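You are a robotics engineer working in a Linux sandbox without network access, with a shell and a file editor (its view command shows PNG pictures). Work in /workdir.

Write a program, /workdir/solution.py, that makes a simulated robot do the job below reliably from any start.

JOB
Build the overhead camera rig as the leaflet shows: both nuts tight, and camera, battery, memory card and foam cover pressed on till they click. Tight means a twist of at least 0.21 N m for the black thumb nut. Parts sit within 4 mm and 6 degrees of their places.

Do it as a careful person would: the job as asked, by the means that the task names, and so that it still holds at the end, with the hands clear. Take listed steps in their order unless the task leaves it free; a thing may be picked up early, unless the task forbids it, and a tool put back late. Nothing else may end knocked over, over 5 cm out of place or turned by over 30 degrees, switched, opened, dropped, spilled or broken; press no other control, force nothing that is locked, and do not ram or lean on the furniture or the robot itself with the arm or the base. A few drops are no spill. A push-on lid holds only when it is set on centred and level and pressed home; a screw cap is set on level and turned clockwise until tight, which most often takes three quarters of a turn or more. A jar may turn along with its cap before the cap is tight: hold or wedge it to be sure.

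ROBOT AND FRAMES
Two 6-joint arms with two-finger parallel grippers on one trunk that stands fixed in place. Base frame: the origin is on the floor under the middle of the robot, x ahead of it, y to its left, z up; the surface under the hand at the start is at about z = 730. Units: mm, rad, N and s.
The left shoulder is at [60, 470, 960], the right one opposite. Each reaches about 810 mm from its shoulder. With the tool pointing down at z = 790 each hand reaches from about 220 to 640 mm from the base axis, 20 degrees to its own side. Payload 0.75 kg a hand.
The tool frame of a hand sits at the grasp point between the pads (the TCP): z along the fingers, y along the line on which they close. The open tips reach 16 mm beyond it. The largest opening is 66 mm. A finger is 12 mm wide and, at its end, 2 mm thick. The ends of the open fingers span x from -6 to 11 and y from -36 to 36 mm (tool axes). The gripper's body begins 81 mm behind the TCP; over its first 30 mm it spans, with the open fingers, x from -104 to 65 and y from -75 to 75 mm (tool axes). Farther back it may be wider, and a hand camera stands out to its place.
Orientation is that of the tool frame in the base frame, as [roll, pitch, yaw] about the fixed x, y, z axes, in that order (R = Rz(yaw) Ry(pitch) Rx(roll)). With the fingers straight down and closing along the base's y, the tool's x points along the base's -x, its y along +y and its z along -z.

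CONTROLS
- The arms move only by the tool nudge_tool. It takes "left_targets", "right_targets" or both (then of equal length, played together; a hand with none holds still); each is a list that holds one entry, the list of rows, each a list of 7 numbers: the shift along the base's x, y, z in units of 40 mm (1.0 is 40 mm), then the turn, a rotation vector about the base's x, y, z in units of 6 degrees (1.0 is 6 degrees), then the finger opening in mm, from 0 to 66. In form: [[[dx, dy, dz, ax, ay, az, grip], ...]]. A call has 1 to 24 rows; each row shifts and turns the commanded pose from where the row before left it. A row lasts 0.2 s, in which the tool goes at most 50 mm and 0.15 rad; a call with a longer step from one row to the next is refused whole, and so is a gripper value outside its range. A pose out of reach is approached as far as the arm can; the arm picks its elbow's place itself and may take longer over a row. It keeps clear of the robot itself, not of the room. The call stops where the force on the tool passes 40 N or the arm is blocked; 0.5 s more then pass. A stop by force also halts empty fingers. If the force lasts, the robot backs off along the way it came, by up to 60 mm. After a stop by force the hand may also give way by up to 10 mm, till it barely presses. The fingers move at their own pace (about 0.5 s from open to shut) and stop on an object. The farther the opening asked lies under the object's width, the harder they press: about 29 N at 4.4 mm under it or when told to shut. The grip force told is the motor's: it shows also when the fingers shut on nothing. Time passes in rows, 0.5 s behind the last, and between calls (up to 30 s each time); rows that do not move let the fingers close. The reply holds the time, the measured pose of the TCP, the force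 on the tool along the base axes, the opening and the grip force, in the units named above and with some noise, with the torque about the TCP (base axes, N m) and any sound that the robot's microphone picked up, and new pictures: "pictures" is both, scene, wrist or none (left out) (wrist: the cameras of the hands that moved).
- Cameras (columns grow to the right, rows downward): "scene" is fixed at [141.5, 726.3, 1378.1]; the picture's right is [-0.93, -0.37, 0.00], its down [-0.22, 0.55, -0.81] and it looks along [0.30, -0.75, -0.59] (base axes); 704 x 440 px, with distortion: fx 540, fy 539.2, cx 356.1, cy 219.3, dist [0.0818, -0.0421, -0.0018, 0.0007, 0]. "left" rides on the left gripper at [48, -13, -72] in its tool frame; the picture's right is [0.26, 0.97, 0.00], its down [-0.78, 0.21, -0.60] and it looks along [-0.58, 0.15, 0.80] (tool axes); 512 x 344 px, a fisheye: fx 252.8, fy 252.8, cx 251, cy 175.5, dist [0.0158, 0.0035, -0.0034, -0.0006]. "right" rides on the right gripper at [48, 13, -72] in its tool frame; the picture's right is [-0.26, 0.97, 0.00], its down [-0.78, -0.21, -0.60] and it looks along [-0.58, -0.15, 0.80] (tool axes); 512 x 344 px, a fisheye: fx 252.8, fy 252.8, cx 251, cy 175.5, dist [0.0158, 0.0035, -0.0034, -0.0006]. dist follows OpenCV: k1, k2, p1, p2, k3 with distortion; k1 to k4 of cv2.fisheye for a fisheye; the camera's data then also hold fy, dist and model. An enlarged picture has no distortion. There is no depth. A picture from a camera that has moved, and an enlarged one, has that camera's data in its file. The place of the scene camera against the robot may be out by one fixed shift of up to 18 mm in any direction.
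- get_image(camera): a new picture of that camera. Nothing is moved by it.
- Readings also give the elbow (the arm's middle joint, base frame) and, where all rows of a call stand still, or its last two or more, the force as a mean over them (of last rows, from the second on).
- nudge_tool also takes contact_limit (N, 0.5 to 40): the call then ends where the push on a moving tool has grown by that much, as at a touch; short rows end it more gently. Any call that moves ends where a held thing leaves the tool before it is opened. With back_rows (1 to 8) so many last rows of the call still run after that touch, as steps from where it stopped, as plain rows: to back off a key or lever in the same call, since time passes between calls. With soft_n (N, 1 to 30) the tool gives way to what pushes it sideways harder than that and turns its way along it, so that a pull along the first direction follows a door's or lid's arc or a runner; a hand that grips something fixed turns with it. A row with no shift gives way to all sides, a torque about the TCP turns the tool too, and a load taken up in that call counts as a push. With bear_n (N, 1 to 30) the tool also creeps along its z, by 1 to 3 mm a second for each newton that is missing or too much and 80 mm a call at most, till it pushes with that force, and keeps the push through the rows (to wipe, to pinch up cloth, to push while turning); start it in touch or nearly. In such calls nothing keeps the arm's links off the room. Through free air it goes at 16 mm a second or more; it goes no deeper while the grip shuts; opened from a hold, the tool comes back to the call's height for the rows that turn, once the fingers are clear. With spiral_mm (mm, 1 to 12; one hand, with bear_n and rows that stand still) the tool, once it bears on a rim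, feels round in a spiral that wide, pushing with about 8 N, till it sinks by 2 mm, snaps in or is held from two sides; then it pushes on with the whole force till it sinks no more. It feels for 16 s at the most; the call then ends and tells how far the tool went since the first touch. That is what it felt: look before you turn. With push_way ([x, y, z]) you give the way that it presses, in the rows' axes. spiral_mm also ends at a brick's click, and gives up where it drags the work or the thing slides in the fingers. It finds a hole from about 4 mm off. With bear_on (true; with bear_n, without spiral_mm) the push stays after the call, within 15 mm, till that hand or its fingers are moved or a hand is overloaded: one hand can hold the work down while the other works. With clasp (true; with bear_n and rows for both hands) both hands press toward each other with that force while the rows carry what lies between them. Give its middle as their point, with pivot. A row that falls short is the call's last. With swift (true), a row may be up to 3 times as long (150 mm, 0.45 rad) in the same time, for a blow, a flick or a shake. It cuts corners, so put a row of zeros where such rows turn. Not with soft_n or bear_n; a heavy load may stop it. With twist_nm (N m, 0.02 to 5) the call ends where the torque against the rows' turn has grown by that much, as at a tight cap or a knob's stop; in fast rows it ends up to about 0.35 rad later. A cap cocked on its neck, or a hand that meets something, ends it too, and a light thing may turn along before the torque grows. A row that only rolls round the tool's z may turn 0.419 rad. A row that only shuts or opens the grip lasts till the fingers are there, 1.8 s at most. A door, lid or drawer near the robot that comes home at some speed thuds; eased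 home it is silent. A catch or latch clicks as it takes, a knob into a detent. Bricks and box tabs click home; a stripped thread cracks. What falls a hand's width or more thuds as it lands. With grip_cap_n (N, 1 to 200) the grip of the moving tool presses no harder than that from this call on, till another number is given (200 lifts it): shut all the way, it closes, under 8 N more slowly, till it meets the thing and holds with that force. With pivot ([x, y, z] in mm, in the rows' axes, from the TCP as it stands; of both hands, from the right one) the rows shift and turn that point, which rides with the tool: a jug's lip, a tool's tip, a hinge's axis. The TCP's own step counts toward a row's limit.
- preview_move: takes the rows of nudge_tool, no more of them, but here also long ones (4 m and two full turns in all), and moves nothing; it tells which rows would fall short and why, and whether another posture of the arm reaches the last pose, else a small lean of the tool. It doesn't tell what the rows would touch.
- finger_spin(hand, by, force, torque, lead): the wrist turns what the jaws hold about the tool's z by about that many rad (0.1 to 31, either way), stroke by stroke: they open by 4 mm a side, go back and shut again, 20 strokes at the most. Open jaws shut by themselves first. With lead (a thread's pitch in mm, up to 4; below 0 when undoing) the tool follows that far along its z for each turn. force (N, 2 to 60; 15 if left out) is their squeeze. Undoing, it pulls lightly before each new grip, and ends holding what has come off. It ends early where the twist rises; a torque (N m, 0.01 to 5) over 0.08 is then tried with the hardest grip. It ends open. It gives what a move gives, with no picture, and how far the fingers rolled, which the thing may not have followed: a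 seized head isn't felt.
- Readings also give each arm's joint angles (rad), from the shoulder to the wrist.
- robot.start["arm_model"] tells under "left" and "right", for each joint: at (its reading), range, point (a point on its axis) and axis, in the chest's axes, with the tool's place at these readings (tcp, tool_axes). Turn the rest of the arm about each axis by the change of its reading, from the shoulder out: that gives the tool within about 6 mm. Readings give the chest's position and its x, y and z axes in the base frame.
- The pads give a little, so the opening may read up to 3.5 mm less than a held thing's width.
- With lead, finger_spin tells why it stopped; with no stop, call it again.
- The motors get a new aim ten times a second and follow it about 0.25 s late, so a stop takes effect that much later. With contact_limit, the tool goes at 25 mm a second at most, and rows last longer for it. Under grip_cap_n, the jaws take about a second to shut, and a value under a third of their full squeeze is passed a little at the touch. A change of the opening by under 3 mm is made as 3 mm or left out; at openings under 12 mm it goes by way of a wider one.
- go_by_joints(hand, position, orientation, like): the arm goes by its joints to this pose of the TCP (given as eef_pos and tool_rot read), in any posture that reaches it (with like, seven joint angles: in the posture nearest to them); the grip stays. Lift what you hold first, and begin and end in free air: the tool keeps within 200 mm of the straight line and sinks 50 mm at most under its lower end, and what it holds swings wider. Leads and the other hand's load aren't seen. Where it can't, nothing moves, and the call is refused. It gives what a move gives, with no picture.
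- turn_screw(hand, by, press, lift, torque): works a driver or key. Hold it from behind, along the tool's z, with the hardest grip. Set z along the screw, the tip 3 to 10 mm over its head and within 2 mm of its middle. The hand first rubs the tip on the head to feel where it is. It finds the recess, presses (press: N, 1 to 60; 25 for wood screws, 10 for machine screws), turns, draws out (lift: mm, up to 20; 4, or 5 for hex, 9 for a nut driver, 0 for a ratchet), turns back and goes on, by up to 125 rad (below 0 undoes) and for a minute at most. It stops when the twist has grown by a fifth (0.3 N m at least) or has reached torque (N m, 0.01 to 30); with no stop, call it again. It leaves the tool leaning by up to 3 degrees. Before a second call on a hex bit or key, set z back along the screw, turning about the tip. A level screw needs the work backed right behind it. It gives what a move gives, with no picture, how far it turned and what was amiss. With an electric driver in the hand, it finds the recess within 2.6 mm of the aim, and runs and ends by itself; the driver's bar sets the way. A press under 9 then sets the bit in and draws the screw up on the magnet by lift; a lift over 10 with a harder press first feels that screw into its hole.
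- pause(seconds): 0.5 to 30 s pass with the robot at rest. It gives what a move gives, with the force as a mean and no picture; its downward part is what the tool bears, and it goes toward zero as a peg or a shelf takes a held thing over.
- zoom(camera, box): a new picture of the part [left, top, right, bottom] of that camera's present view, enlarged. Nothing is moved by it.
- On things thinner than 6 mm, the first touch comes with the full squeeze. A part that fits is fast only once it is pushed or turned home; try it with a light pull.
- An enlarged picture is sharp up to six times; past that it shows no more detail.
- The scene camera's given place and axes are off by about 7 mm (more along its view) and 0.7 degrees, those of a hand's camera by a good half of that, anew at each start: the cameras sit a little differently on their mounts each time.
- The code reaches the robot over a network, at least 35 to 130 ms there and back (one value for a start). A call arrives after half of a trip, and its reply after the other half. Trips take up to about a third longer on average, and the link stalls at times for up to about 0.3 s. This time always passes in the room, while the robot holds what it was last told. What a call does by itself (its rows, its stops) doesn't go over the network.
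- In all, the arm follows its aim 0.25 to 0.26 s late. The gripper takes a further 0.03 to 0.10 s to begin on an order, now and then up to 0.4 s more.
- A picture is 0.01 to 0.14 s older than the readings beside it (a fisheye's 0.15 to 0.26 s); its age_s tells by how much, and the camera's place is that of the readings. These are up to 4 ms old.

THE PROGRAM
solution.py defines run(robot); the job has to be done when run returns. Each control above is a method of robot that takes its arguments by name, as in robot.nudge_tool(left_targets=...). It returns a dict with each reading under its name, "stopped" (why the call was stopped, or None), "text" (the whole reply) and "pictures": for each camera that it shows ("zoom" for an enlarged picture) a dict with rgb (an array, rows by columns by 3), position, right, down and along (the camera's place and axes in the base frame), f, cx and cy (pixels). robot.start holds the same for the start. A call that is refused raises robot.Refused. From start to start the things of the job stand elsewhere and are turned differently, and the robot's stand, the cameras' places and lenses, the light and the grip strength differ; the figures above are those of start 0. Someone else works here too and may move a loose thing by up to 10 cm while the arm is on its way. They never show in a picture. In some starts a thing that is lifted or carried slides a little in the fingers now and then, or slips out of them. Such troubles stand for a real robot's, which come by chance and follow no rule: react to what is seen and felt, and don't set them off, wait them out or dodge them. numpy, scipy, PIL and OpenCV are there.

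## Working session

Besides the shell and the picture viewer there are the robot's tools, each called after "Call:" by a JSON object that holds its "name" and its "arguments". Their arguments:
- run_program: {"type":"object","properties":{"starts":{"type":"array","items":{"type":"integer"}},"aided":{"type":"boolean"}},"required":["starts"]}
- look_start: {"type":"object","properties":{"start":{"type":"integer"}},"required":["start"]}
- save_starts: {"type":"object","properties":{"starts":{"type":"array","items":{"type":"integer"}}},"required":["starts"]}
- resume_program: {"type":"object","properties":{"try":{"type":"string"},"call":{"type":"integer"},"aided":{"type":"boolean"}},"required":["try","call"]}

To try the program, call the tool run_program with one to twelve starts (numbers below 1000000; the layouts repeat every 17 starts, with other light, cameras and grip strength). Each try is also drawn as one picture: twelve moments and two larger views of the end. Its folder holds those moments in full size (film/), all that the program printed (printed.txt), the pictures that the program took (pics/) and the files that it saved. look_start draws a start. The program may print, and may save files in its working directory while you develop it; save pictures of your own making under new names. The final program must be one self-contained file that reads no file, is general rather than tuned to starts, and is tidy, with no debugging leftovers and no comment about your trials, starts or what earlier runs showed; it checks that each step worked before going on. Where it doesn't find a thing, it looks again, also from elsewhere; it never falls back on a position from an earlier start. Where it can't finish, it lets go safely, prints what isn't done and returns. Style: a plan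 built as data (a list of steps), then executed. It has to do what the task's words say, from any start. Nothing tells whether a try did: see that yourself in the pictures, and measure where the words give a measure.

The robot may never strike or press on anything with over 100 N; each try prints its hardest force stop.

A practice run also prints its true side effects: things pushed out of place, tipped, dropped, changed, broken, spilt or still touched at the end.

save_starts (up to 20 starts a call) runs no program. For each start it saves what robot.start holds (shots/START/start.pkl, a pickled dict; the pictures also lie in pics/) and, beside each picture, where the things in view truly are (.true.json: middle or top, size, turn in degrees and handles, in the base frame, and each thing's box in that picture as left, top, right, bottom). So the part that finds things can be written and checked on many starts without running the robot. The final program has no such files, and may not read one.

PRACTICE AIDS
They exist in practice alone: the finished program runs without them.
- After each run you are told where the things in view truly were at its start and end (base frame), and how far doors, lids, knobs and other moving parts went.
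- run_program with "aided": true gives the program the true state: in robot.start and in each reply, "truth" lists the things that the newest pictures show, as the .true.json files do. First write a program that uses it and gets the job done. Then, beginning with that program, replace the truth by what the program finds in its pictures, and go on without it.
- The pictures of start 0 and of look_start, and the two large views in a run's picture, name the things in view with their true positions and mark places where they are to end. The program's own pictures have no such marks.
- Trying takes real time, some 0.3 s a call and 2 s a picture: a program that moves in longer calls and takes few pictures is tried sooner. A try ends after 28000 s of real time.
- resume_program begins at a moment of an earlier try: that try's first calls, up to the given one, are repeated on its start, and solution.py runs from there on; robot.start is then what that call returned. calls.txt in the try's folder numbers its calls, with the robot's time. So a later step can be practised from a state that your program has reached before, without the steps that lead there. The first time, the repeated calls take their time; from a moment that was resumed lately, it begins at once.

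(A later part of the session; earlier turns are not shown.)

```bash
cd /workdir && cat src/a_geom.py src/b_mesh.py src/c_pic.py
```

```text
import itertools
from collections import namedtuple

import cv2
import numpy as np
from scipy.sparse.csgraph import dijkstra
from scipy.spatial.transform import Rotation

cv2.setNumThreads(1)


# ---------------------------------------------------------------- poses (4 x 4 matrices, mm)

def pose(p=(0, 0, 0), R=None):
    p = np.asarray(p, float)
    T = np.tile(np.eye(4), p.shape[:-1] + (1, 1))
    T[..., :3, 3] = p
    if R is not None:
        T[..., :3, :3] = R
    return T


def shift(x=0.0, y=0.0, z=0.0):
    return pose(np.stack(np.broadcast_arrays(x, y, z), -1))


def turn(axis, degrees):
    """A turn about the x, y or z axis, or an array of such turns."""
    i = 'xyz'.index(axis)
    j, k = (i + 1) % 3, (i + 2) % 3
    c, s = np.cos(np.radians(degrees)), np.sin(np.radians(degrees))
    T = np.zeros(np.shape(degrees) + (4, 4))
    T[..., i, i] = T[..., 3, 3] = 1
    T[..., j, j], T[..., j, k], T[..., k, j], T[..., k, k] = c, -s, s, c
    return T


def inv(T):
    return np.linalg.inv(T)


def carry(T, points):
    return np.asarray(points, float) @ T[:3, :3].T + T[:3, 3]


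def rotation(vector):
    return cv2.Rodrigues(np.array(vector, float))[0]


def rotvec(R):
    return Rotation.from_matrix(R[:3, :3]).as_rotvec()


def moved(T, d):
    """T shifted by d[:3] and turned about its own origin by the rotation vector d[3:]."""
    return pose(T[:3, 3] + d[:3], rotation(d[3:]) @ T[:3, :3])


def gap(A, B):
    """The six numbers d for which moved(A, d) is B."""
    return np.r_[B[:3, 3] - A[:3, 3], rotvec(B[:3, :3] @ A[:3, :3].T)]


def yaw_of(T):
    return np.degrees(np.arctan2(T[1, 0] - T[0, 1], T[0, 0] + T[1, 1]))


def lean_of(T):
    return np.degrees(np.arccos(np.clip(T[2, 2], -1, 1)))


def upright(T):
    return pose(T[:3, 3]) @ turn('z', yaw_of(T))


def norm(v, axis=None):
    return np.linalg.norm(v, axis=axis)


def unit(v):
    v = np.asarray(v, float)
    return v / (np.linalg.norm(v, axis=-1, keepdims=True) + 1e-12)


SAME = np.eye(4)
DOWN = turn('y', 180)


# ---------------------------------------------------------------- shapes

def rect(sx, sy, z, x=0.0, y=0.0):
    return np.array([(x + a * sx / 2, y + b * sy / 2, z) for a, b in ((1, 1), (-1, 1), (-1, -1), (1, -1))])


def circle(r, z, x=0.0, y=0.0, n=32):
    a = np.arange(n) * 2 * np.pi / n
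    r = r * (1 + (np.pi / n) ** 2 / 3)
    return np.c_[x + r * np.cos(a), y + r * np.sin(a), np.full(n, float(z))]


def box(sx, sy, z0, z1, x=0.0, y=0.0):
    return [rect(0, 0, z0, x, y), rect(sx, sy, z0, x, y), rect(sx, sy, z1, x, y), rect(0, 0, z1, x, y)]


def stack(*levels, x=0.0, y=0.0):
    """Rectangles (sx, sy, z), listed from the bottom up the outside and then down the inside."""
    return [rect(sx, sy, z, x, y) for sx, sy, z in levels]


def lathe(*levels, x=0.0, y=0.0, n=32):
    """Circles (r, z), listed from the bottom up the outside and then down the inside."""
    return [circle(r, z, x, y, n) for r, z in levels]


class Shape:
    """A body made of lofts (lists of rings): its triangles, and sample points on its edges.
    The true outline may stray from it by about rough mm."""

    def __init__(self, *lofts, spacing=1.0, rough=0.2):
        self.lofts, self.rough = [np.array(loft, float) for loft in lofts], rough
        triangles, edges = [], []
        for v in self.lofts:
            w = np.roll(v, -1, 1)
            normal = np.cross(w[1:] - v[:-1], v[1:] - w[:-1])
            normal = unit(normal)
            triangles += [np.stack(t, 2).reshape(-1, 3, 3) for t in ((v[:-1], w[:-1], w[1:]), (v[:-1], w[1:], v[1:]))]
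            before = np.concatenate([normal[-1:] if np.allclose(v[0], v[-1]) else -normal[:1], normal])
            after = np.concatenate([normal, -normal[-1:]])
            last = len(v) - np.allclose(v[0], v[-1])
            edges.append(np.stack([v, w, before, after], 2)[:last].reshape(-1, 4, 3))
            edges.append(np.stack([v[:-1], v[1:], np.roll(normal, 1, 1), normal], 2).reshape(-1, 4, 3))
        t = np.concatenate(triangles)
        self.triangles = t[norm(np.cross(t[:, 1] - t[:, 0], t[:, 2] - t[:, 0]), 1) > 1e-6]
        e = np.concatenate(edges)
        length, bend = norm(e[:, 1] - e[:, 0], 1), (e[:, 2] * e[:, 3]).sum(1)
        keep = (length > 0.3) & (bend < 0.9995)
        e, length, bend = e[keep], length[keep], bend[keep]
        count = np.ceil(length / spacing - 0.013).astype(int)
        k = np.repeat(np.arange(len(e)), count)
        along = (np.arange(len(k)) - np.repeat(np.cumsum(count) - count, count) + 0.5) / count[k]
        self.tangent = unit(e[k, 1] - e[k, 0])
        self.points = e[k, 0] + along[:, None] * (e[k, 1] - e[k, 0])
        self.sides = e[k, 2:]
        self.sharp = bend[k] < 0.88
        corners = self.triangles.reshape(-1, 3)
        self.low, self.high = corners.min(0), corners.max(0)
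        self.centre = (self.low + self.high) / 2
        self.corners = np.array(list(itertools.product(*zip(self.low, self.high))))


def hidden(points, triangles, slack=0.6):
    """Which points lie behind any of the triangles, all in the camera's frame."""
    a, b, c = triangles[:, 0], triangles[:, 1], triangles[:, 2]
    planes = np.stack([np.cross(b, c), np.cross(c, a), np.cross(a, b)])
    volume = (planes[0] * a).sum(1)
    front = volume < -1e-6
    planes = (planes[:, front] / volume[front, None]).astype(np.float32)
    nearer = (points - slack * unit(points)).astype(np.float32)
    u, v, w = (nearer @ p.T for p in planes)
    return ((np.minimum(np.minimum(u, v), w) > 1e-5) & (u + v + w > 1)).any(1)


# ---------------------------------------------------------------- blocks (convex bodies of 8 corners)

BLOCK_FACES = np.array([(0, 2, 1), (0, 3, 2), (4, 5, 6), (4, 6, 7)]
                       + [t for i, j in ((0, 1), (1, 2), (2, 3), (3, 0)) for t in ((i, j, j + 4), (i, j + 4, i + 4))])
BLOCK_EDGES = np.array([(1, -1, -1, 1, 1, -1, -1, 1), (1, 1, -1, -1, 1, 1, -1, -1), (-1, -1, -1, -1, 1, 1, 1, 1)], np.float32)
NO_BLOCKS = np.zeros((0, 8, 3))
FAR = 30.0


def block(sx, sy, z0, z1, x=0.0, y=0.0):
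    return np.r_[rect(sx, sy, z0, x, y), rect(sx, sy, z1, x, y)]


def span(x0, x1, y0, y1, z0, z1):
    return block(x1 - x0, y1 - y0, z0, z1, (x0 + x1) / 2, (y0 + y1) / 2)


def spread_blocks(poses, blocks):
    """The blocks (b, 8, 3) at each of the poses (n, 4, 4), as (n, b, 8, 3)."""
    return blocks @ poses[:, None, :3, :3].swapaxes(-1, -2) + poses[:, None, None, :3, 3]


def clearance(moving, fixed):
    """For each set of moving blocks a lower bound, FAR at most, of its distance from the fixed ones."""
    moving, fixed = moving.astype(np.float32), fixed.astype(np.float32)
    result = np.full(len(moving), FAR, np.float32)
    if not len(moving) or not len(fixed):
        return result
    low, high, bottom, top = moving.min(2), moving.max(2), fixed.min(1), fixed.max(1)
    apart = np.full(low.shape[:2] + (len(fixed),), -np.inf, np.float32)
    for c in range(3):
        apart = np.maximum(apart, np.maximum(low[:, :, None, c] - top[:, c], bottom[:, c] - high[:, :, None, c]))
    pairs = np.argwhere(apart < FAR)
    for first in range(0, len(pairs), 8000):
        i, j, k = pairs[first:first + 8000].T
        a, b = moving[i, j], fixed[k]
        edges = np.concatenate([BLOCK_EDGES @ a, BLOCK_EDGES @ b], 1)
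        one, other = np.triu_indices(6, 1)
        axes = np.cross(edges[:, one], edges[:, other])
        axes /= np.sqrt((axes ** 2).sum(2, keepdims=True)) + 1e-3
        along = np.ascontiguousarray((np.concatenate([a, b], 1) @ axes.swapaxes(1, 2)).swapaxes(0, 1))
        pa, pb = along[:8], along[8:]
        parted = np.maximum(pa.min(0) - pb.max(0), pb.min(0) - pa.max(0)).max(1)
        np.minimum.at(result, i, np.maximum(parted, apart[i, j, k]))
    return result


# ---------------------------------------------------------------- fitting shapes to pictures

FAINT_EDGE = 2.0
GAMMA = 2.2
DIRECTIONS = 8
# Ranges of hue and saturation (of 256) and of brightness (per cent of the picture's white).
COLOURS = {'blue': ((135, 175), (58, 300), (25, 200)), 'red': ((-14, 12), (90, 300), (12, 200)),
           'orange': ((5, 20), (180, 300), (20, 200)), 'yellow': ((23, 40), (180, 300), (25, 200)),
           'green': ((62, 122), (70, 300), (10, 200)), 'brown': ((10, 25), (85, 200), (20, 80)),
           'dark': ((-99, 300), (-99, 110), (-99, 60)), 'grey': ((-99, 300), (-99, 85), (-99, 75)),
           'pale': ((-99, 300), (-99, 150), (25, 200))}
NOISE = np.random.default_rng(0).standard_normal((1200, 6))

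# A fitted pose, the share of its outline that lies on edges, the points of that outline, and what
# the picture alone says of the pose: the information matrix and the gradient of its likelihood.
Fit = namedtuple('Fit', 'T score points information pull', defaults=(0.0, (), None, None))


def clearness(step):
    return step ** 2 / (step ** 2 + FAINT_EDGE ** 2)


class Picture:
    """An undistorted picture. Poses here are in the camera's frame: x right, y down, z along."""

    def __init__(self, data):
        self.rgb = np.ascontiguousarray(data['rgb'])
        self.f, self.middle = data['f'], np.array([data['cx'], data['cy']])
        self.size = np.array(self.rgb.shape[1::-1])
        self.tone = cv2.GaussianBlur(np.sqrt(self.rgb.astype(np.float32) + 12) * 16, (0, 0), 0.8)
        self.light = cv2.GaussianBlur((self.rgb / np.float32(255)) ** GAMMA, (0, 0), 0.7)
        self.screens = np.zeros((0, 3, 3))
        self.maps = None

    def project(self, points):
        return self.f * points[..., :2] / np.maximum(points[..., 2:], 1.0) + self.middle

    def rays(self, pixels):
        xy = (np.asarray(pixels, float) - self.middle) / self.f
        return np.concatenate([xy, np.ones_like(xy[..., :1])], -1)

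    def inside(self, pixels, margin=3):
        return ((pixels > margin) & (pixels < self.size - 1 - margin)).all(-1)

    def sample(self, image, pixels):
        flat = pixels.reshape(len(pixels), -1, 2).astype(np.float32)
        values = cv2.remap(image, flat, None, cv2.INTER_LINEAR, borderMode=cv2.BORDER_REPLICATE)
        return values.reshape(pixels.shape[:-1] + image.shape[2:])

    def tint(self, colour):
        """How well each pixel has the colour, from 0 to 1. Pale things count only where they show edges."""
        hsv = cv2.cvtColor(cv2.GaussianBlur(self.rgb, (0, 0), 1), cv2.COLOR_RGB2HSV_FULL).astype(np.float32)
        hsv[..., 0] = (hsv[..., 0] + 40) % 256 - 40
        hsv[..., 2] *= 100 / np.percentile(hsv[::4, ::4, 2], 93)
        low, high = np.float32(COLOURS[colour]).T
        tint = np.clip(0.5 + np.minimum(hsv - low, high - hsv) / np.float32((4, 30, 20)), 0, 1).min(2)
        if colour == 'pale':
            tint *= np.clip(cv2.morphologyEx(self.tone, cv2.MORPH_GRADIENT, np.ones((7, 7))).max(2) / 15 - 0.5, 0, 1)
        return tint

    def cover(self, solids, grow=0):
        """The pixels that convex bodies, given by their corners, cover."""
        mask = np.zeros(self.size[::-1], np.uint8)
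        for corners in np.clip(self.project(solids[solids[..., 2].max(1) > 5]), -3e4, 3e4).round().astype(np.int32):
            cv2.fillConvexPoly(mask, cv2.convexHull(corners), 1)
        return cv2.dilate(mask, None, iterations=grow) > 0

    def outline(self, shape, T, most=500, screened=True):
        """Indices of the shape's edge points that show in the picture."""
        eye = inv(T)[:3, 3]
        facing = np.einsum('nij,nj->ni', shape.sides, unit(eye - shape.points))
        front = facing > 0
        edge = (front[:, 0] != front[:, 1]) | (shape.sharp & (facing.min(1) > 0.03))
        points = carry(T, shape.points)
        k = np.flatnonzero(edge & (points[:, 2] > 15) & self.inside(self.project(points)))
        if len(k) > 2 * most:
            k = k[np.linspace(0, len(k) - 1, 2 * most).astype(int)]
        k = k[~hidden(points[k], carry(T, shape.triangles))]
        if screened and len(self.screens):
            k = k[~hidden(points[k], self.screens, 1.5)]
        return k[np.linspace(0, len(k) - 1, min(most, len(k))).astype(int)]

    def linearise(self, shape, T, k):
        """Pixels and normals of edge points, and how far they move across their edge as T moves."""
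        P, along = carry(T, shape.points[k]), shape.tangent[k] @ T[:3, :3].T
        plane = np.cross(P, along)
        plane /= norm(plane[:, :2], 1)[:, None] + 1e-9
        pull = plane * (self.f / P[:, 2:])
        return self.project(P), plane[:, :2], np.c_[pull, np.cross(P - T[:3, 3], pull)]

    def profiles(self, pixels, normals, reach):
        """Across each edge, at whole pixels from -reach to reach: where an edge lies, and how clear it is."""
        steps = np.arange(-reach - 2, reach + 3)[None, :, None, None]
        aside = np.array([-2.0, 0, 2])[None, None, :, None]
        n = normals[:, None, None]
        light = self.sample(self.light, pixels[:, None, None] + steps * n + aside * n[..., ::-1] * (1, -1)).mean(2)
        tone = np.sqrt(255 * light ** (1 / GAMMA) + 12) * 16
        g = norm(light[:, 2:] - light[:, :-2], 2)
        left, mid, right = g[:, :-2], g[:, 1:-1], g[:, 2:]
        offset = np.arange(-reach, reach + 1) + np.clip(
            (right - left) / (2 * np.maximum(2 * mid - left - right, 1e-9)), -0.5, 0.5)
        step = norm(tone[:, 3:-1] - tone[:, 1:-3], 2) / 2
        return offset, step * ((mid >= left) & (mid >= right))

    def edges_near(self, pixels, normals, reach):
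        """For each point the offset of the likeliest edge within reach, and how clear it is (0 to 1)."""
        offset, step = self.profiles(pixels, normals, int(np.ceil(reach)))
        clear = clearness(step)
        best = np.argmax(clear * step ** 0.25 * np.exp(-(offset / reach) ** 2), 1)
        rows = np.arange(len(step))
        return offset[rows, best], clear[rows, best]

    def edge_maps(self):
        """At half size, for each direction: how near each pixel is to an edge of that direction."""
        if self.maps is None:
            small = cv2.resize(self.tone, None, fx=0.5, fy=0.5, interpolation=cv2.INTER_AREA)
            gx, gy = (cv2.Sobel(small, -1, *order, scale=1 / 8) for order in ((1, 0), (0, 1)))
            xx, xy, yy = (cv2.transform(p, np.ones((1, 3))) for p in (gx * gx, gx * gy, gy * gy))
            total = xx + yy
            self.maps = []
            for a in np.arange(DIRECTIONS) * np.pi / DIRECTIONS:
                step = (round(np.sin(a)), round(np.cos(a)))
                ridge = (total >= np.roll(total, step, (0, 1))) & (total >= np.roll(total, (-step[0], -step[1]), (0, 1)))
                match = ((xx - yy) * np.float32(np.cos(2 * a)) + xy * np.float32(2 * np.sin(2 * a))) / (total + 2 * FAINT_EDGE ** 2)
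                self.maps.append(cv2.GaussianBlur(cv2.dilate(np.maximum(match, 0) ** 2 * ridge, None), (0, 0), 0.8))
        return self.maps

    def slide(self, shape, T, reach, count=3):
        """The best few poses, with their scores, that T takes when its outline slides over the picture."""
        k = self.outline(shape, T, 130)
        if len(k) < 12:
            return []
        pixels, normals, _ = self.linearise(shape, T, k)
        way = np.round(np.arctan2(normals[:, 1], normals[:, 0]) / np.pi * DIRECTIONS).astype(int) % DIRECTIONS
        r, maps = int(reach / 2) + 1, self.edge_maps()
        height, width = maps[0].shape
        total = np.zeros((2 * r + 1, 2 * r + 1), np.float32)
        for (u, v), i in zip(np.round(pixels / 2 - 0.25).astype(int), way):
            top, left = max(v - r, 0), max(u - r, 0)
            patch = maps[i][top:min(v + r + 1, height), left:min(u + r + 1, width)]
            total[top - v + r:top - v + r + patch.shape[0], left - u + r:left - u + r + patch.shape[1]] += patch
        far = np.hypot(*np.mgrid[-r:r + 1, -r:r + 1]) / r
        total = total / len(k) - 0.06 * far ** 2
        peaks = np.argwhere(total >= cv2.dilate(total, np.ones((5, 5), np.uint8)))
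        peaks = peaks[np.argsort(-total[peaks[:, 0], peaks[:, 1]])[:count]]
        step = 2 * carry(T, shape.points[k])[:, 2].mean() / self.f
        found = []
        for v, u in peaks:
            found.append((total[v, u], shift((u - r) * step, (v - r) * step) @ T))
        return found

    def settle(self, shape, T, prior, spread, reach):
        """Improve T by random trials and then by least squares; spread is the covariance of the prior pose."""
        weight = np.linalg.inv(spread)
        k = self.outline(shape, T, 350)
        if len(k) < 12:
            return Fit(T)
        slack = max(1.0, shape.rough * self.f / carry(T, shape.points[k])[:, 2].mean() / 0.9)
        if reach > 3:
            pixels, normals, J = self.linearise(shape, T, k[::2])
            clear = clearness(self.profiles(pixels, normals, int(reach))[1])
            place = np.arange(-int(reach), int(reach) + 1)
            fine = np.arange(-2 * int(reach) - 6, 2 * int(reach) + 7) / 2
            start, mean = gap(prior, T), np.zeros(6)
            cover = np.linalg.inv(weight + J.T @ J / len(J) / (reach / 3.5) ** 2)
            for blur in np.maximum((1.8, 1.4, 1.1, 0.9), 0.9 * slack):
                table = (clear[:, None, :] * np.exp(-0.5 * ((fine[:, None] - place) / blur) ** 2)).max(2)
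                trials = mean + NOISE @ np.linalg.cholesky(cover).T
                trials[0] = mean
                index = np.clip(np.rint(2 * (trials @ J.T) - 2 * fine[0]), 0, len(fine) - 1).astype(np.intp)
                off = trials + start
                score = table.ravel()[index + np.arange(len(J)) * len(fine)].mean(1) - 0.004 * ((off @ weight) * off).sum(1)
                best = trials[np.argsort(-score)[:40]]
                mean, cover = best[:10].mean(0), 0.25 * cover + np.cov(best.T)
            T = moved(T, mean)
            k = self.outline(shape, T, 450)
            if len(k) < 12:
                return Fit(T)
        for near, tight in slack * np.array([(3, 1.5), (2.5, 1.0), (2, 0.7), (2, 0.6), (2, 0.5)]):
            pixels, normals, J = self.linearise(shape, T, k)
            offset, clear = self.edges_near(pixels, normals, near)
            start, d = gap(prior, T), np.zeros(6)
            for _ in range(3):
                w = clear / (1 + ((offset - J @ d) / tight) ** 2) ** 2 * min(1.0, 120 / len(k)) / slack ** 2
                information = J.T @ (w[:, None] * J)
                d = np.linalg.solve(information + weight, J.T @ (w * offset) - weight @ start)
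            T = moved(T, d)
        match = clear * np.exp(-0.5 * ((offset - J @ d) / 0.9 / slack) ** 2)
        return Fit(T, match.mean(), carry(T, shape.points[k]), information, J.T @ (w * (offset - J @ d)))

    def fit(self, shape, prior, spread, starts=None):
        """The pose of the shape near prior that fits the picture best."""
        k = self.outline(shape, prior, 60)
        if len(k) < 8:
            return Fit(prior)
        J = self.linearise(shape, prior, k)[2]
        reach = float(np.clip(3 * np.sqrt(np.percentile(((J @ spread) * J).sum(1), 80)), 4, 150))
        if starts is None:
            starts = [T for _, T in self.slide(shape, prior, reach)] if reach > 7 else [prior]
        fits = [self.settle(shape, T, prior, spread, min(reach, 10)) for T in starts]
        weight = np.linalg.inv(spread)
        return max(fits, key=lambda fit: fit.score - 0.004 * gap(prior, fit.T) @ weight @ gap(prior, fit.T), default=Fit(prior))


def spread_of(T, mm, degrees, about=None):
    """Covariance of a pose T that may be off by so much along and about its own axes."""
    R = T[:3, :3]
    A = np.zeros((6, 6))
    A[:3, :3], A[3:, 3:] = R * mm, R * np.radians(degrees)
    if about is not None:
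        A[:3, 3:] = np.cross(A[3:, 3:].T, T[:3, 3] - about).T
    return A @ A.T
```

```bash
cd /workdir && cat src/d_parts.py src/e_belief.py; cat x/m1.py
```

```text
# ---------------------------------------------------------------- the kit
# Each part has its origin in the middle of its underside and stands as it does in the finished rig.

TILTS = np.arange(-180, 180, 7.5)
Grip = namedtuple('Grip', 'point across width cost', defaults=(0.0,))


class Kind:
    """A part's outline, the blocks that bound it, its colour, how it may be gripped, how many turns
    about its upright axis leave it alike, and the turns by which it may have tumbled."""

    def __init__(self, shape, blocks, colour, grips=(), turns=1, tumbles=(), props=0, squeeze=8):
        self.shape, self.blocks, self.colour, self.squeeze = shape, np.array(blocks), colour, squeeze
        self.size = shape.high - shape.low
        self.rests = [shift(*-carry(T, shape.centre)[:2], props - carry(T, shape.corners)[:, 2].min()) @ T
                      for T in (SAME, *tumbles)]
        self.alike = turn('z', np.arange(turns) * 360 / turns)
        self.round = turns > 4
        self.stands = self.size[2] < 2.6 * self.size[:2].min()
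        grasps = [(shift(*grip.point) @ turn('z', grip.across - 90 + flip) @ turn('y', -tilt) @ DOWN, grip.width, grip.cost)
                  for grip in grips for flip in ((0, 180) if turns == 1 else (0,)) for tilt in TILTS]
        self.grasps, self.widths, self.costs = (np.array([g[i] for g in grasps]) for i in range(3))


def mark(sx, sy, z, x=0.0, y=0.0):
    """The outline of a flat rectangle on a level face."""
    return stack((sx, sy, z + 0.02), (sx - 0.02, sy - 0.02, z + 0.02), x=x, y=y)


def ring(r, z, y=0.0, n=32):
    """The outline of a flat circle on a level face."""
    return lathe((r, z + 0.02), (r - 0.01, z + 0.02), y=y, n=n)


SIDES = (1, -1)
ON_FACE, ON_BACK, ON_SIDE, ON_FLANK, ON_HEAD = turn('y', 90), turn('y', -90), turn('x', 90), turn('x', -90), turn('x', 180)
POST_Y, POST_LENGTH = 150, 185

BOARD = Kind(Shape(box(380, 780, -12, 0), spacing=5), [block(380, 780, -12, 0)], 'cream')

FOOT = Kind(
    Shape(box(122.7, 343.2, 0, 10),
          *[stack((36, 36, 10), (36, 36, 55), (21, 21, 55), (21, 21, 10), y=s * POST_Y) for s in SIDES],
          lathe((45.75, 10.01), (42.75, 10.01), n=48), box(30, 3, 10, 10.01), box(3, 30, 10, 10.01), spacing=1.5),
    [block(124, 344, 0, 10)] + [block(36, 36, 10, 55, y=s * POST_Y) for s in SIDES], 'dark',
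    [Grip((0, POST_Y, 42), across, 36) for across in (0, 90, 180, 270)], turns=2)

POST = Kind(
    Shape(stack((0, 0, 0), (14, 14, 0), (20, 20, 3), (20, 20, 182), (14, 14, 185), (0, 0, 185)),
          lathe((4, 185), (4, 203), (1.2, 214), (0, 214), n=16)),
    [block(20, 20, 0, 185), block(8, 8, 185, 214)], 'pale',
    [Grip((0, 0, z), 90, 20, abs(z - 120) / 100) for z in (60, 90, 120, 145, 170)], turns=4, tumbles=[ON_SIDE])

SLEEVE = Kind(
    Shape(stack((30, 30, 0), (30, 30, 36), (21.4, 21.4, 36), (21.4, 21.4, 0), (30, 30, 0))),
    [block(30, 30, 0, 36)], 'red',
    [Grip((0, 0, z), 90, 30, cost) for z, cost in ((20, 0), (25, 0.2))], turns=4, tumbles=[ON_SIDE])

PANEL = Kind(
    Shape(stack((30, 30, 0), (30, 30, 50), (21.35, 21.35, 50), (21.35, 21.35, 0), (30, 30, 0)),
          box(22.85, 58, 0, 50, x=26.4), *[box(8.9, 3.75, 0, 50, x=42.3, y=s * 27.1) for s in SIDES],
          *[box(4.05, 4, 0, 50, x=44.7, y=s * 23.25) for s in SIDES]),
    [block(30, 30, 0, 50), block(23, 58, 0, 50, x=26.4)] + [block(9, 7.5, 0, 50, x=42.3, y=s * 25.2) for s in SIDES], 'dark',
    [Grip((26, 0, z), 90, 58, 0.6) for z in (30, 38)] + [Grip((-3, 0, z), 90, 30, 0.3) for z in (30, 38)],
    tumbles=[ON_FACE, ON_BACK, ON_SIDE, ON_FLANK])

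DIFFUSER = Kind(
    Shape(stack((0, 0, 0), (1.2, 40, 0), (4, 48, 4), (4, 48, 60), (1.2, 40, 64), (0, 0, 64))),
    [block(4, 48, 0, 64)], 'pale',
    [Grip((0, y, z), 0, 4, abs(y) / 30) for y in (-14, 0, 14) for z in (30, 45, 58)], turns=2, tumbles=[ON_FACE])

MIC_Y = -95
BRIDGE = Kind(
    Shape(box(71.8, 79.1, 0, 7.9), ring(23.6, 7.9), *[box(35.75, 128.4, 0, 7.9, y=s * 103.8) for s in SIDES],
          *[box(53.7, 4, 7.9, 11.5, x=7.65, y=s * 31.5) for s in SIDES], box(5, 59, 7.9, 11.5, x=32),
          lathe((13.5, 7.9), (13.5, 26), (10.4, 26), (10.4, 7.9), y=MIC_Y),
          *[ring(4.95, 7.9, s * POST_Y, 16) for s in SIDES]),
    [block(36, 336, 0, 8), block(72, 79, 0, 11), block(20, 20, 8, 26, y=MIC_Y)], 'blue',
    [Grip((0, y, 4), 0, 36, 0.5) for y in (-56, 56)]
    + [Grip((0, MIC_Y, 22), across, 27, 1 + abs(across - 90) / 60) for across in range(30, 151, 15)], props=14)

NUT = Kind(
    Shape(lathe((4.2, 0), (13.3, 0), (14.6, 2.5), (14.6, 13.5), (13.3, 16), (4.2, 16), (4.2, 0))),
    [block(27, 27, 0, 16)], 'dark',
    [Grip((0, 0, z), 90, 30, cost) for z, cost in ((14, 0), (17, 0.2), (20, 0.5))], turns=24, tumbles=[ON_SIDE])

LENS = Kind(
    Shape(box(55.4, 55.4, 46.6, 54), lathe((0, 0), (20, 0), (20, 46.6)), box(12, 15.8, 46.6, 54, x=-33.7),
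          lathe((16.8, 54), (16.8, 59.8), (15, 62), (0, 62)), ring(11.85, 62)),
    [block(37, 37, 0, 46), block(56, 56, 46, 54), block(31, 31, 54, 62), block(12, 16, 46, 54, x=-34)], 'dark',
    [Grip((0, 0, z), 90, 56, cost) for z, cost in ((54, 0), (57, 0.2), (60, 0.5))]
    + [Grip((0, 0, 24), across, 40, 1) for across in range(0, 180, 30)], tumbles=[ON_FACE, ON_SIDE, ON_FLANK, ON_HEAD])

CARD_Y, BATTERY_Y = 36, -28.2
CAMERA = Kind(
    Shape(box(55.7, 96, 0, 42), mark(31.8, 5.5, 42, y=CARD_Y), mark(37.85, 19.75, 42, y=BATTERY_Y),
          mark(44.4, 40.3, 42, y=7.2)),
    [block(56, 96, 0, 42)], 'grey',
    [Grip((0, y, z), 0, 56, abs(y) / 30 + (z - 24) / 30) for y in (-16, 0, 16) for z in (24, 32)],
    tumbles=[ON_FACE, ON_BACK, ON_HEAD])

CARD = Kind(
    Shape(box(29.9, 3.8, 0, 38)), [block(30, 4, 0, 38)], 'yellow',
    [Grip((0, 0, z), 90, 4, cost) for z, cost in ((30, 0), (34, 0.2), (38, 0.5))], turns=2, tumbles=[ON_SIDE])

BATTERY = Kind(
    Shape(box(35.9, 17.9, 0, 42)), [block(36, 18, 0, 42)], 'green',
    [Grip((0, 0, z), 90, 18, cost) for z, cost in ((32, 0), (37, 0.2), (41, 0.5))], turns=2, tumbles=[ON_FACE, ON_SIDE])

MIC = Kind(
    Shape(lathe((0, 0), (7, 0), (9, 3), (9, 72.5), (7, 76), (0, 76))), [block(17, 17, 0, 76)], 'pale',
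    [Grip((0, 0, z), 90, 18) for z in (48, 60)], turns=24, tumbles=[ON_SIDE])

FOAM = Kind(
    Shape(lathe((0, 0), (15, 0), (17, 3), (17, 28), (13, 35), (6, 38), (0, 38))), [block(31, 31, 0, 38)], 'orange',
    [Grip((0, 0, z), 90, 34, cost) for z, cost in ((20, 0), (25, 0.2))], turns=24, tumbles=[ON_SIDE, ON_HEAD])

POST_RACK = Kind(Shape(box(60, 132, 0, 28)), [block(60, 132, 0, 28)], 'brown', turns=2)
DIFFUSER_RACK = Kind(Shape(box(66, 84, 0, 24.5)), [block(66, 84, 0, 24.5)], 'brown', turns=2)
TRAY = Kind(Shape(box(56, 144, 0, 18)), [block(56, 144, 0, 18)], 'brown')

# The kit's racks, where they usually stand on the board, and what they hold.
RACKS = [('post rack', POST_RACK, shift(125, 290), [('post', POST, shift(0, s * 40, 5)) for s in SIDES]),
         ('diffuser rack', DIFFUSER_RACK, shift(-100, 325),
          [('diffuser', DIFFUSER, shift(0, s * 25, 4) @ turn('z', 90)) for s in SIDES]),
         ('tray', TRAY, shift(125, -290), [('microphone', MIC, shift(0, 50, 4)), ('memory card', CARD, shift(0, 0, 6)),
                                           ('battery', BATTERY, shift(0, -50, 8))])]
LOOSE = [('bridge', BRIDGE), ('foot', FOOT), ('camera', CAMERA), ('light panel', PANEL), ('light panel', PANEL),
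         ('lens', LENS), ('sleeve', SLEEVE), ('sleeve', SLEEVE), ('foam cover', FOAM), ('nut', NUT), ('nut', NUT)]


# ---------------------------------------------------------------- what is believed: one Kalman filter

class Belief:
    """The joint covariance of all frames; each frame keeps its own estimate."""

    def __init__(self):
        self.frames, self.P = [], np.zeros((0, 0))

    def add(self, frame, size):
        self.frames.append(frame)
        self.P = np.pad(self.P, (0, size))
        return slice(len(self.P) - size, len(self.P))

    def forget(self, slot):
        self.P[slot], self.P[:, slot] = 0, 0

    def jacobian(self, frame, point):
        """How a point that rides on the frame shifts and turns with each estimated number."""
        J = np.zeros((6, len(self.P)))
        while frame is not None:
            J[:, frame.slot] = frame.effect(point)
            frame = frame.parent
        return J

    def relative(self, thing, viewer, point=None):
        """The same for the thing as seen from the viewer, in the viewer's axes."""
        point = thing.T[:3, 3] if point is None else point
        J = self.jacobian(thing, point) - self.jacobian(viewer, point)
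        return (viewer.T[:3, :3].T @ J.reshape(2, 3, -1)).reshape(6, -1)

    def spread(self, thing, viewer, point=None):
        H = self.relative(thing, viewer, point)
        return H @ self.P @ H.T + np.diag([1e-4] * 3 + [1e-8] * 3)

    def update(self, thing, viewer, seen, information, pull, blur):
        """Take in that the thing's pose was seen so; blur is the covariance of what the fit cannot know."""
        H = self.relative(thing, viewer)
        surprise = gap(inv(viewer.T) @ thing.T, seen)
        PH = self.P @ H.T
        gain = PH @ np.linalg.inv(np.eye(6) + information @ (H @ PH + blur))
        step = gain @ (information @ surprise + pull)
        self.P -= gain @ information @ PH.T
        self.P = (self.P + self.P.T) / 2
        for frame in self.frames:
            frame.correct(step[frame.slot])


class Frame:
    """A frame whose pose in its parent is estimated."""

    def __init__(self, belief, parent=None, local=SAME):
        self.belief, self.parent, self.local = belief, parent, local
        self.slot = belief.add(self, 6)

    @property
    def T(self):
        return self.local if self.parent is None else self.parent.T @ self.local

    def effect(self, point):
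        T = self.T
        J = np.zeros((6, 6))
        J[:3, :3] = J[3:, 3:] = T[:3, :3]
        J[:3, 3:] = np.cross(T[:3, :3].T, point - T[:3, 3]).T
        return J

    def correct(self, step):
        self.local = self.local @ moved(SAME, step)

    def doubt(self, mm, degrees, axes=None, about=None):
        """The frame may have moved by so much along and about the given axes (its own if left out)."""
        T = self.T
        axes = T if axes is None else axes
        own = pose(R=T[:3, :3].T @ axes[:3, :3])
        about = None if about is None else carry(inv(T), about)
        self.belief.P[self.slot, self.slot] += spread_of(own, np.array(mm), np.array(degrees), about)

    def put(self, parent, T, mm, degrees, axes=None, about=None):
        """The frame now rides on the parent and lies at T, give or take so much."""
        self.parent, self.local = parent, T if parent is None else inv(parent.T) @ T
        self.belief.forget(self.slot)
        self.doubt(mm, degrees, axes, about)

    def rides_on(self, frame):
        return self is frame or (isinstance(self.parent, Frame) and self.parent.rides_on(frame)) or self.parent is frame


class Thing(Frame):
    """A part or a rack. known tells whether it has been found, built whether it is in its place in the rig."""

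    def __init__(self, belief, name, kind):
        super().__init__(belief)
        self.name, self.kind = name, kind
        self.known = self.built = False
        self.sightings = 0

    def doubt(self, *how, **where):
        super().doubt(*how, **where)
        if self.kind.round:
            self.belief.forget(self.slot.stop - 1)

    @property
    def blocks(self):
        return carry(self.T, self.kind.blocks)

    @property
    def centre(self):
        return carry(self.T, self.kind.shape.centre)
from x.items import *
B=shift(359.8,-23.5,756)@turn('z',1.4)
import re
log=open('runs/024_start0/log.txt').read()
def calls(name,near):
    out=[]
    for m in re.finditer(r'#(\d+)\s+judge %s close.*\[(.*)\]'%name,log):
        p=np.array(m[2].split(),float)
        if norm(p[:2]-near)<12: out.append(int(m[1]))
    return out
def foam(r,h,c,d,rb,rt):
    a=np.radians(np.arange(0,91,18))
    return Shape(lathe((0,0),*[(r-rb+rb*np.sin(t),d-d*np.cos(t)) for t in a],*[(r-rt+rt*np.cos(t),h-c+c*np.sin(t)) for t in a],(0,h)),rough=.4)
C=calls('foam cover',(295,-349)); its=items(24,C,'bridge1',B,shift(295,-349,742))
P=bundle(G,foam,dict(r=16.3,h=35,c=6,d=4,rb=3,rt=5),its,iters=8,spread=(3,1.5),fixed=('r',)); scale(24,its,C,'bridge1',B,(0,0,17))
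def nut(r,rt,c,hole,h,rb):
    return Shape(lathe((hole,0),(rb,0),(r,c),(r,h-c),(rt,h),(hole,h),(hole,0)),rough=.55)
C=calls('nut',(309,-400)); its=items(24,C,'bridge1',B,shift(308,-401,742))
C2=calls('nut',(533,-407)); its2=items(24,C2,'bridge1',B,shift(532,-407,742))
P=bundle(G,nut,dict(r=14.6,rt=14,c=2,hole=4.2,h=16,rb=14),its+its2,iters=8,spread=(3,1.5),fixed=('h',)); scale(24,its,C,'bridge1',B,(0,0,8)); scale(24,its2,C2,'bridge1',B,(0,0,8))
ims=[flip(draw(i[0],[(nut(**P),i[1])],bright=1.3))[80:-80,80:-80] for i in (its+its2)[:4]]
def lens(w,cut,z0,z1,bv,tx,tw,tz0,tz1,r,rb,zb,rr,zr,rt,h,rg):
    def octa(w,c,z): return np.array([(a*(w/2-c*e),b*(w/2-c*(1-e)),z) for a,b,es in ((1,1,(0,1)),(-1,1,(1,0)),(-1,-1,(0,1)),(1,-1,(1,0))) for e in es])
    return Shape([octa(0,0,z0),octa(w,cut,z0),octa(w,cut,z1),octa(0,0,z1)], lathe((0,0),(rb,0),(r,zb),(r,z0)), box(2*(tx-25),tw,tz0,tz1,x=-25),
          lathe((rr,z1),(rr,zr),(rt,h),(0,h)), ring(rg,h),rough=.35)
C=calls('lens',(480,-255)); its=items(24,C,'bridge1',B,shift(479.5,-255.5,742)@turn('z',1))
P=bundle(G,lens,dict(w=55.6,cut=1,z0=46.4,z1=53.6,bv=1,tx=39.7,tw=15.8,tz0=46.4,tz1=53.8,r=20.3,rb=19.5,zb=1.5,rr=16.8,zr=59.8,rt=15,h=62,rg=11.85),its,iters=8,spread=(3,1.5),fixed=('h','bv')); scale(24,its,C,'bridge1',B,(0,0,50))
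ims+=[flip(draw(i[0],[(lens(**P),i[1])],bright=1.3))[80:-80,80:-80] for i in its[:8]]
grid(ims,4)
```

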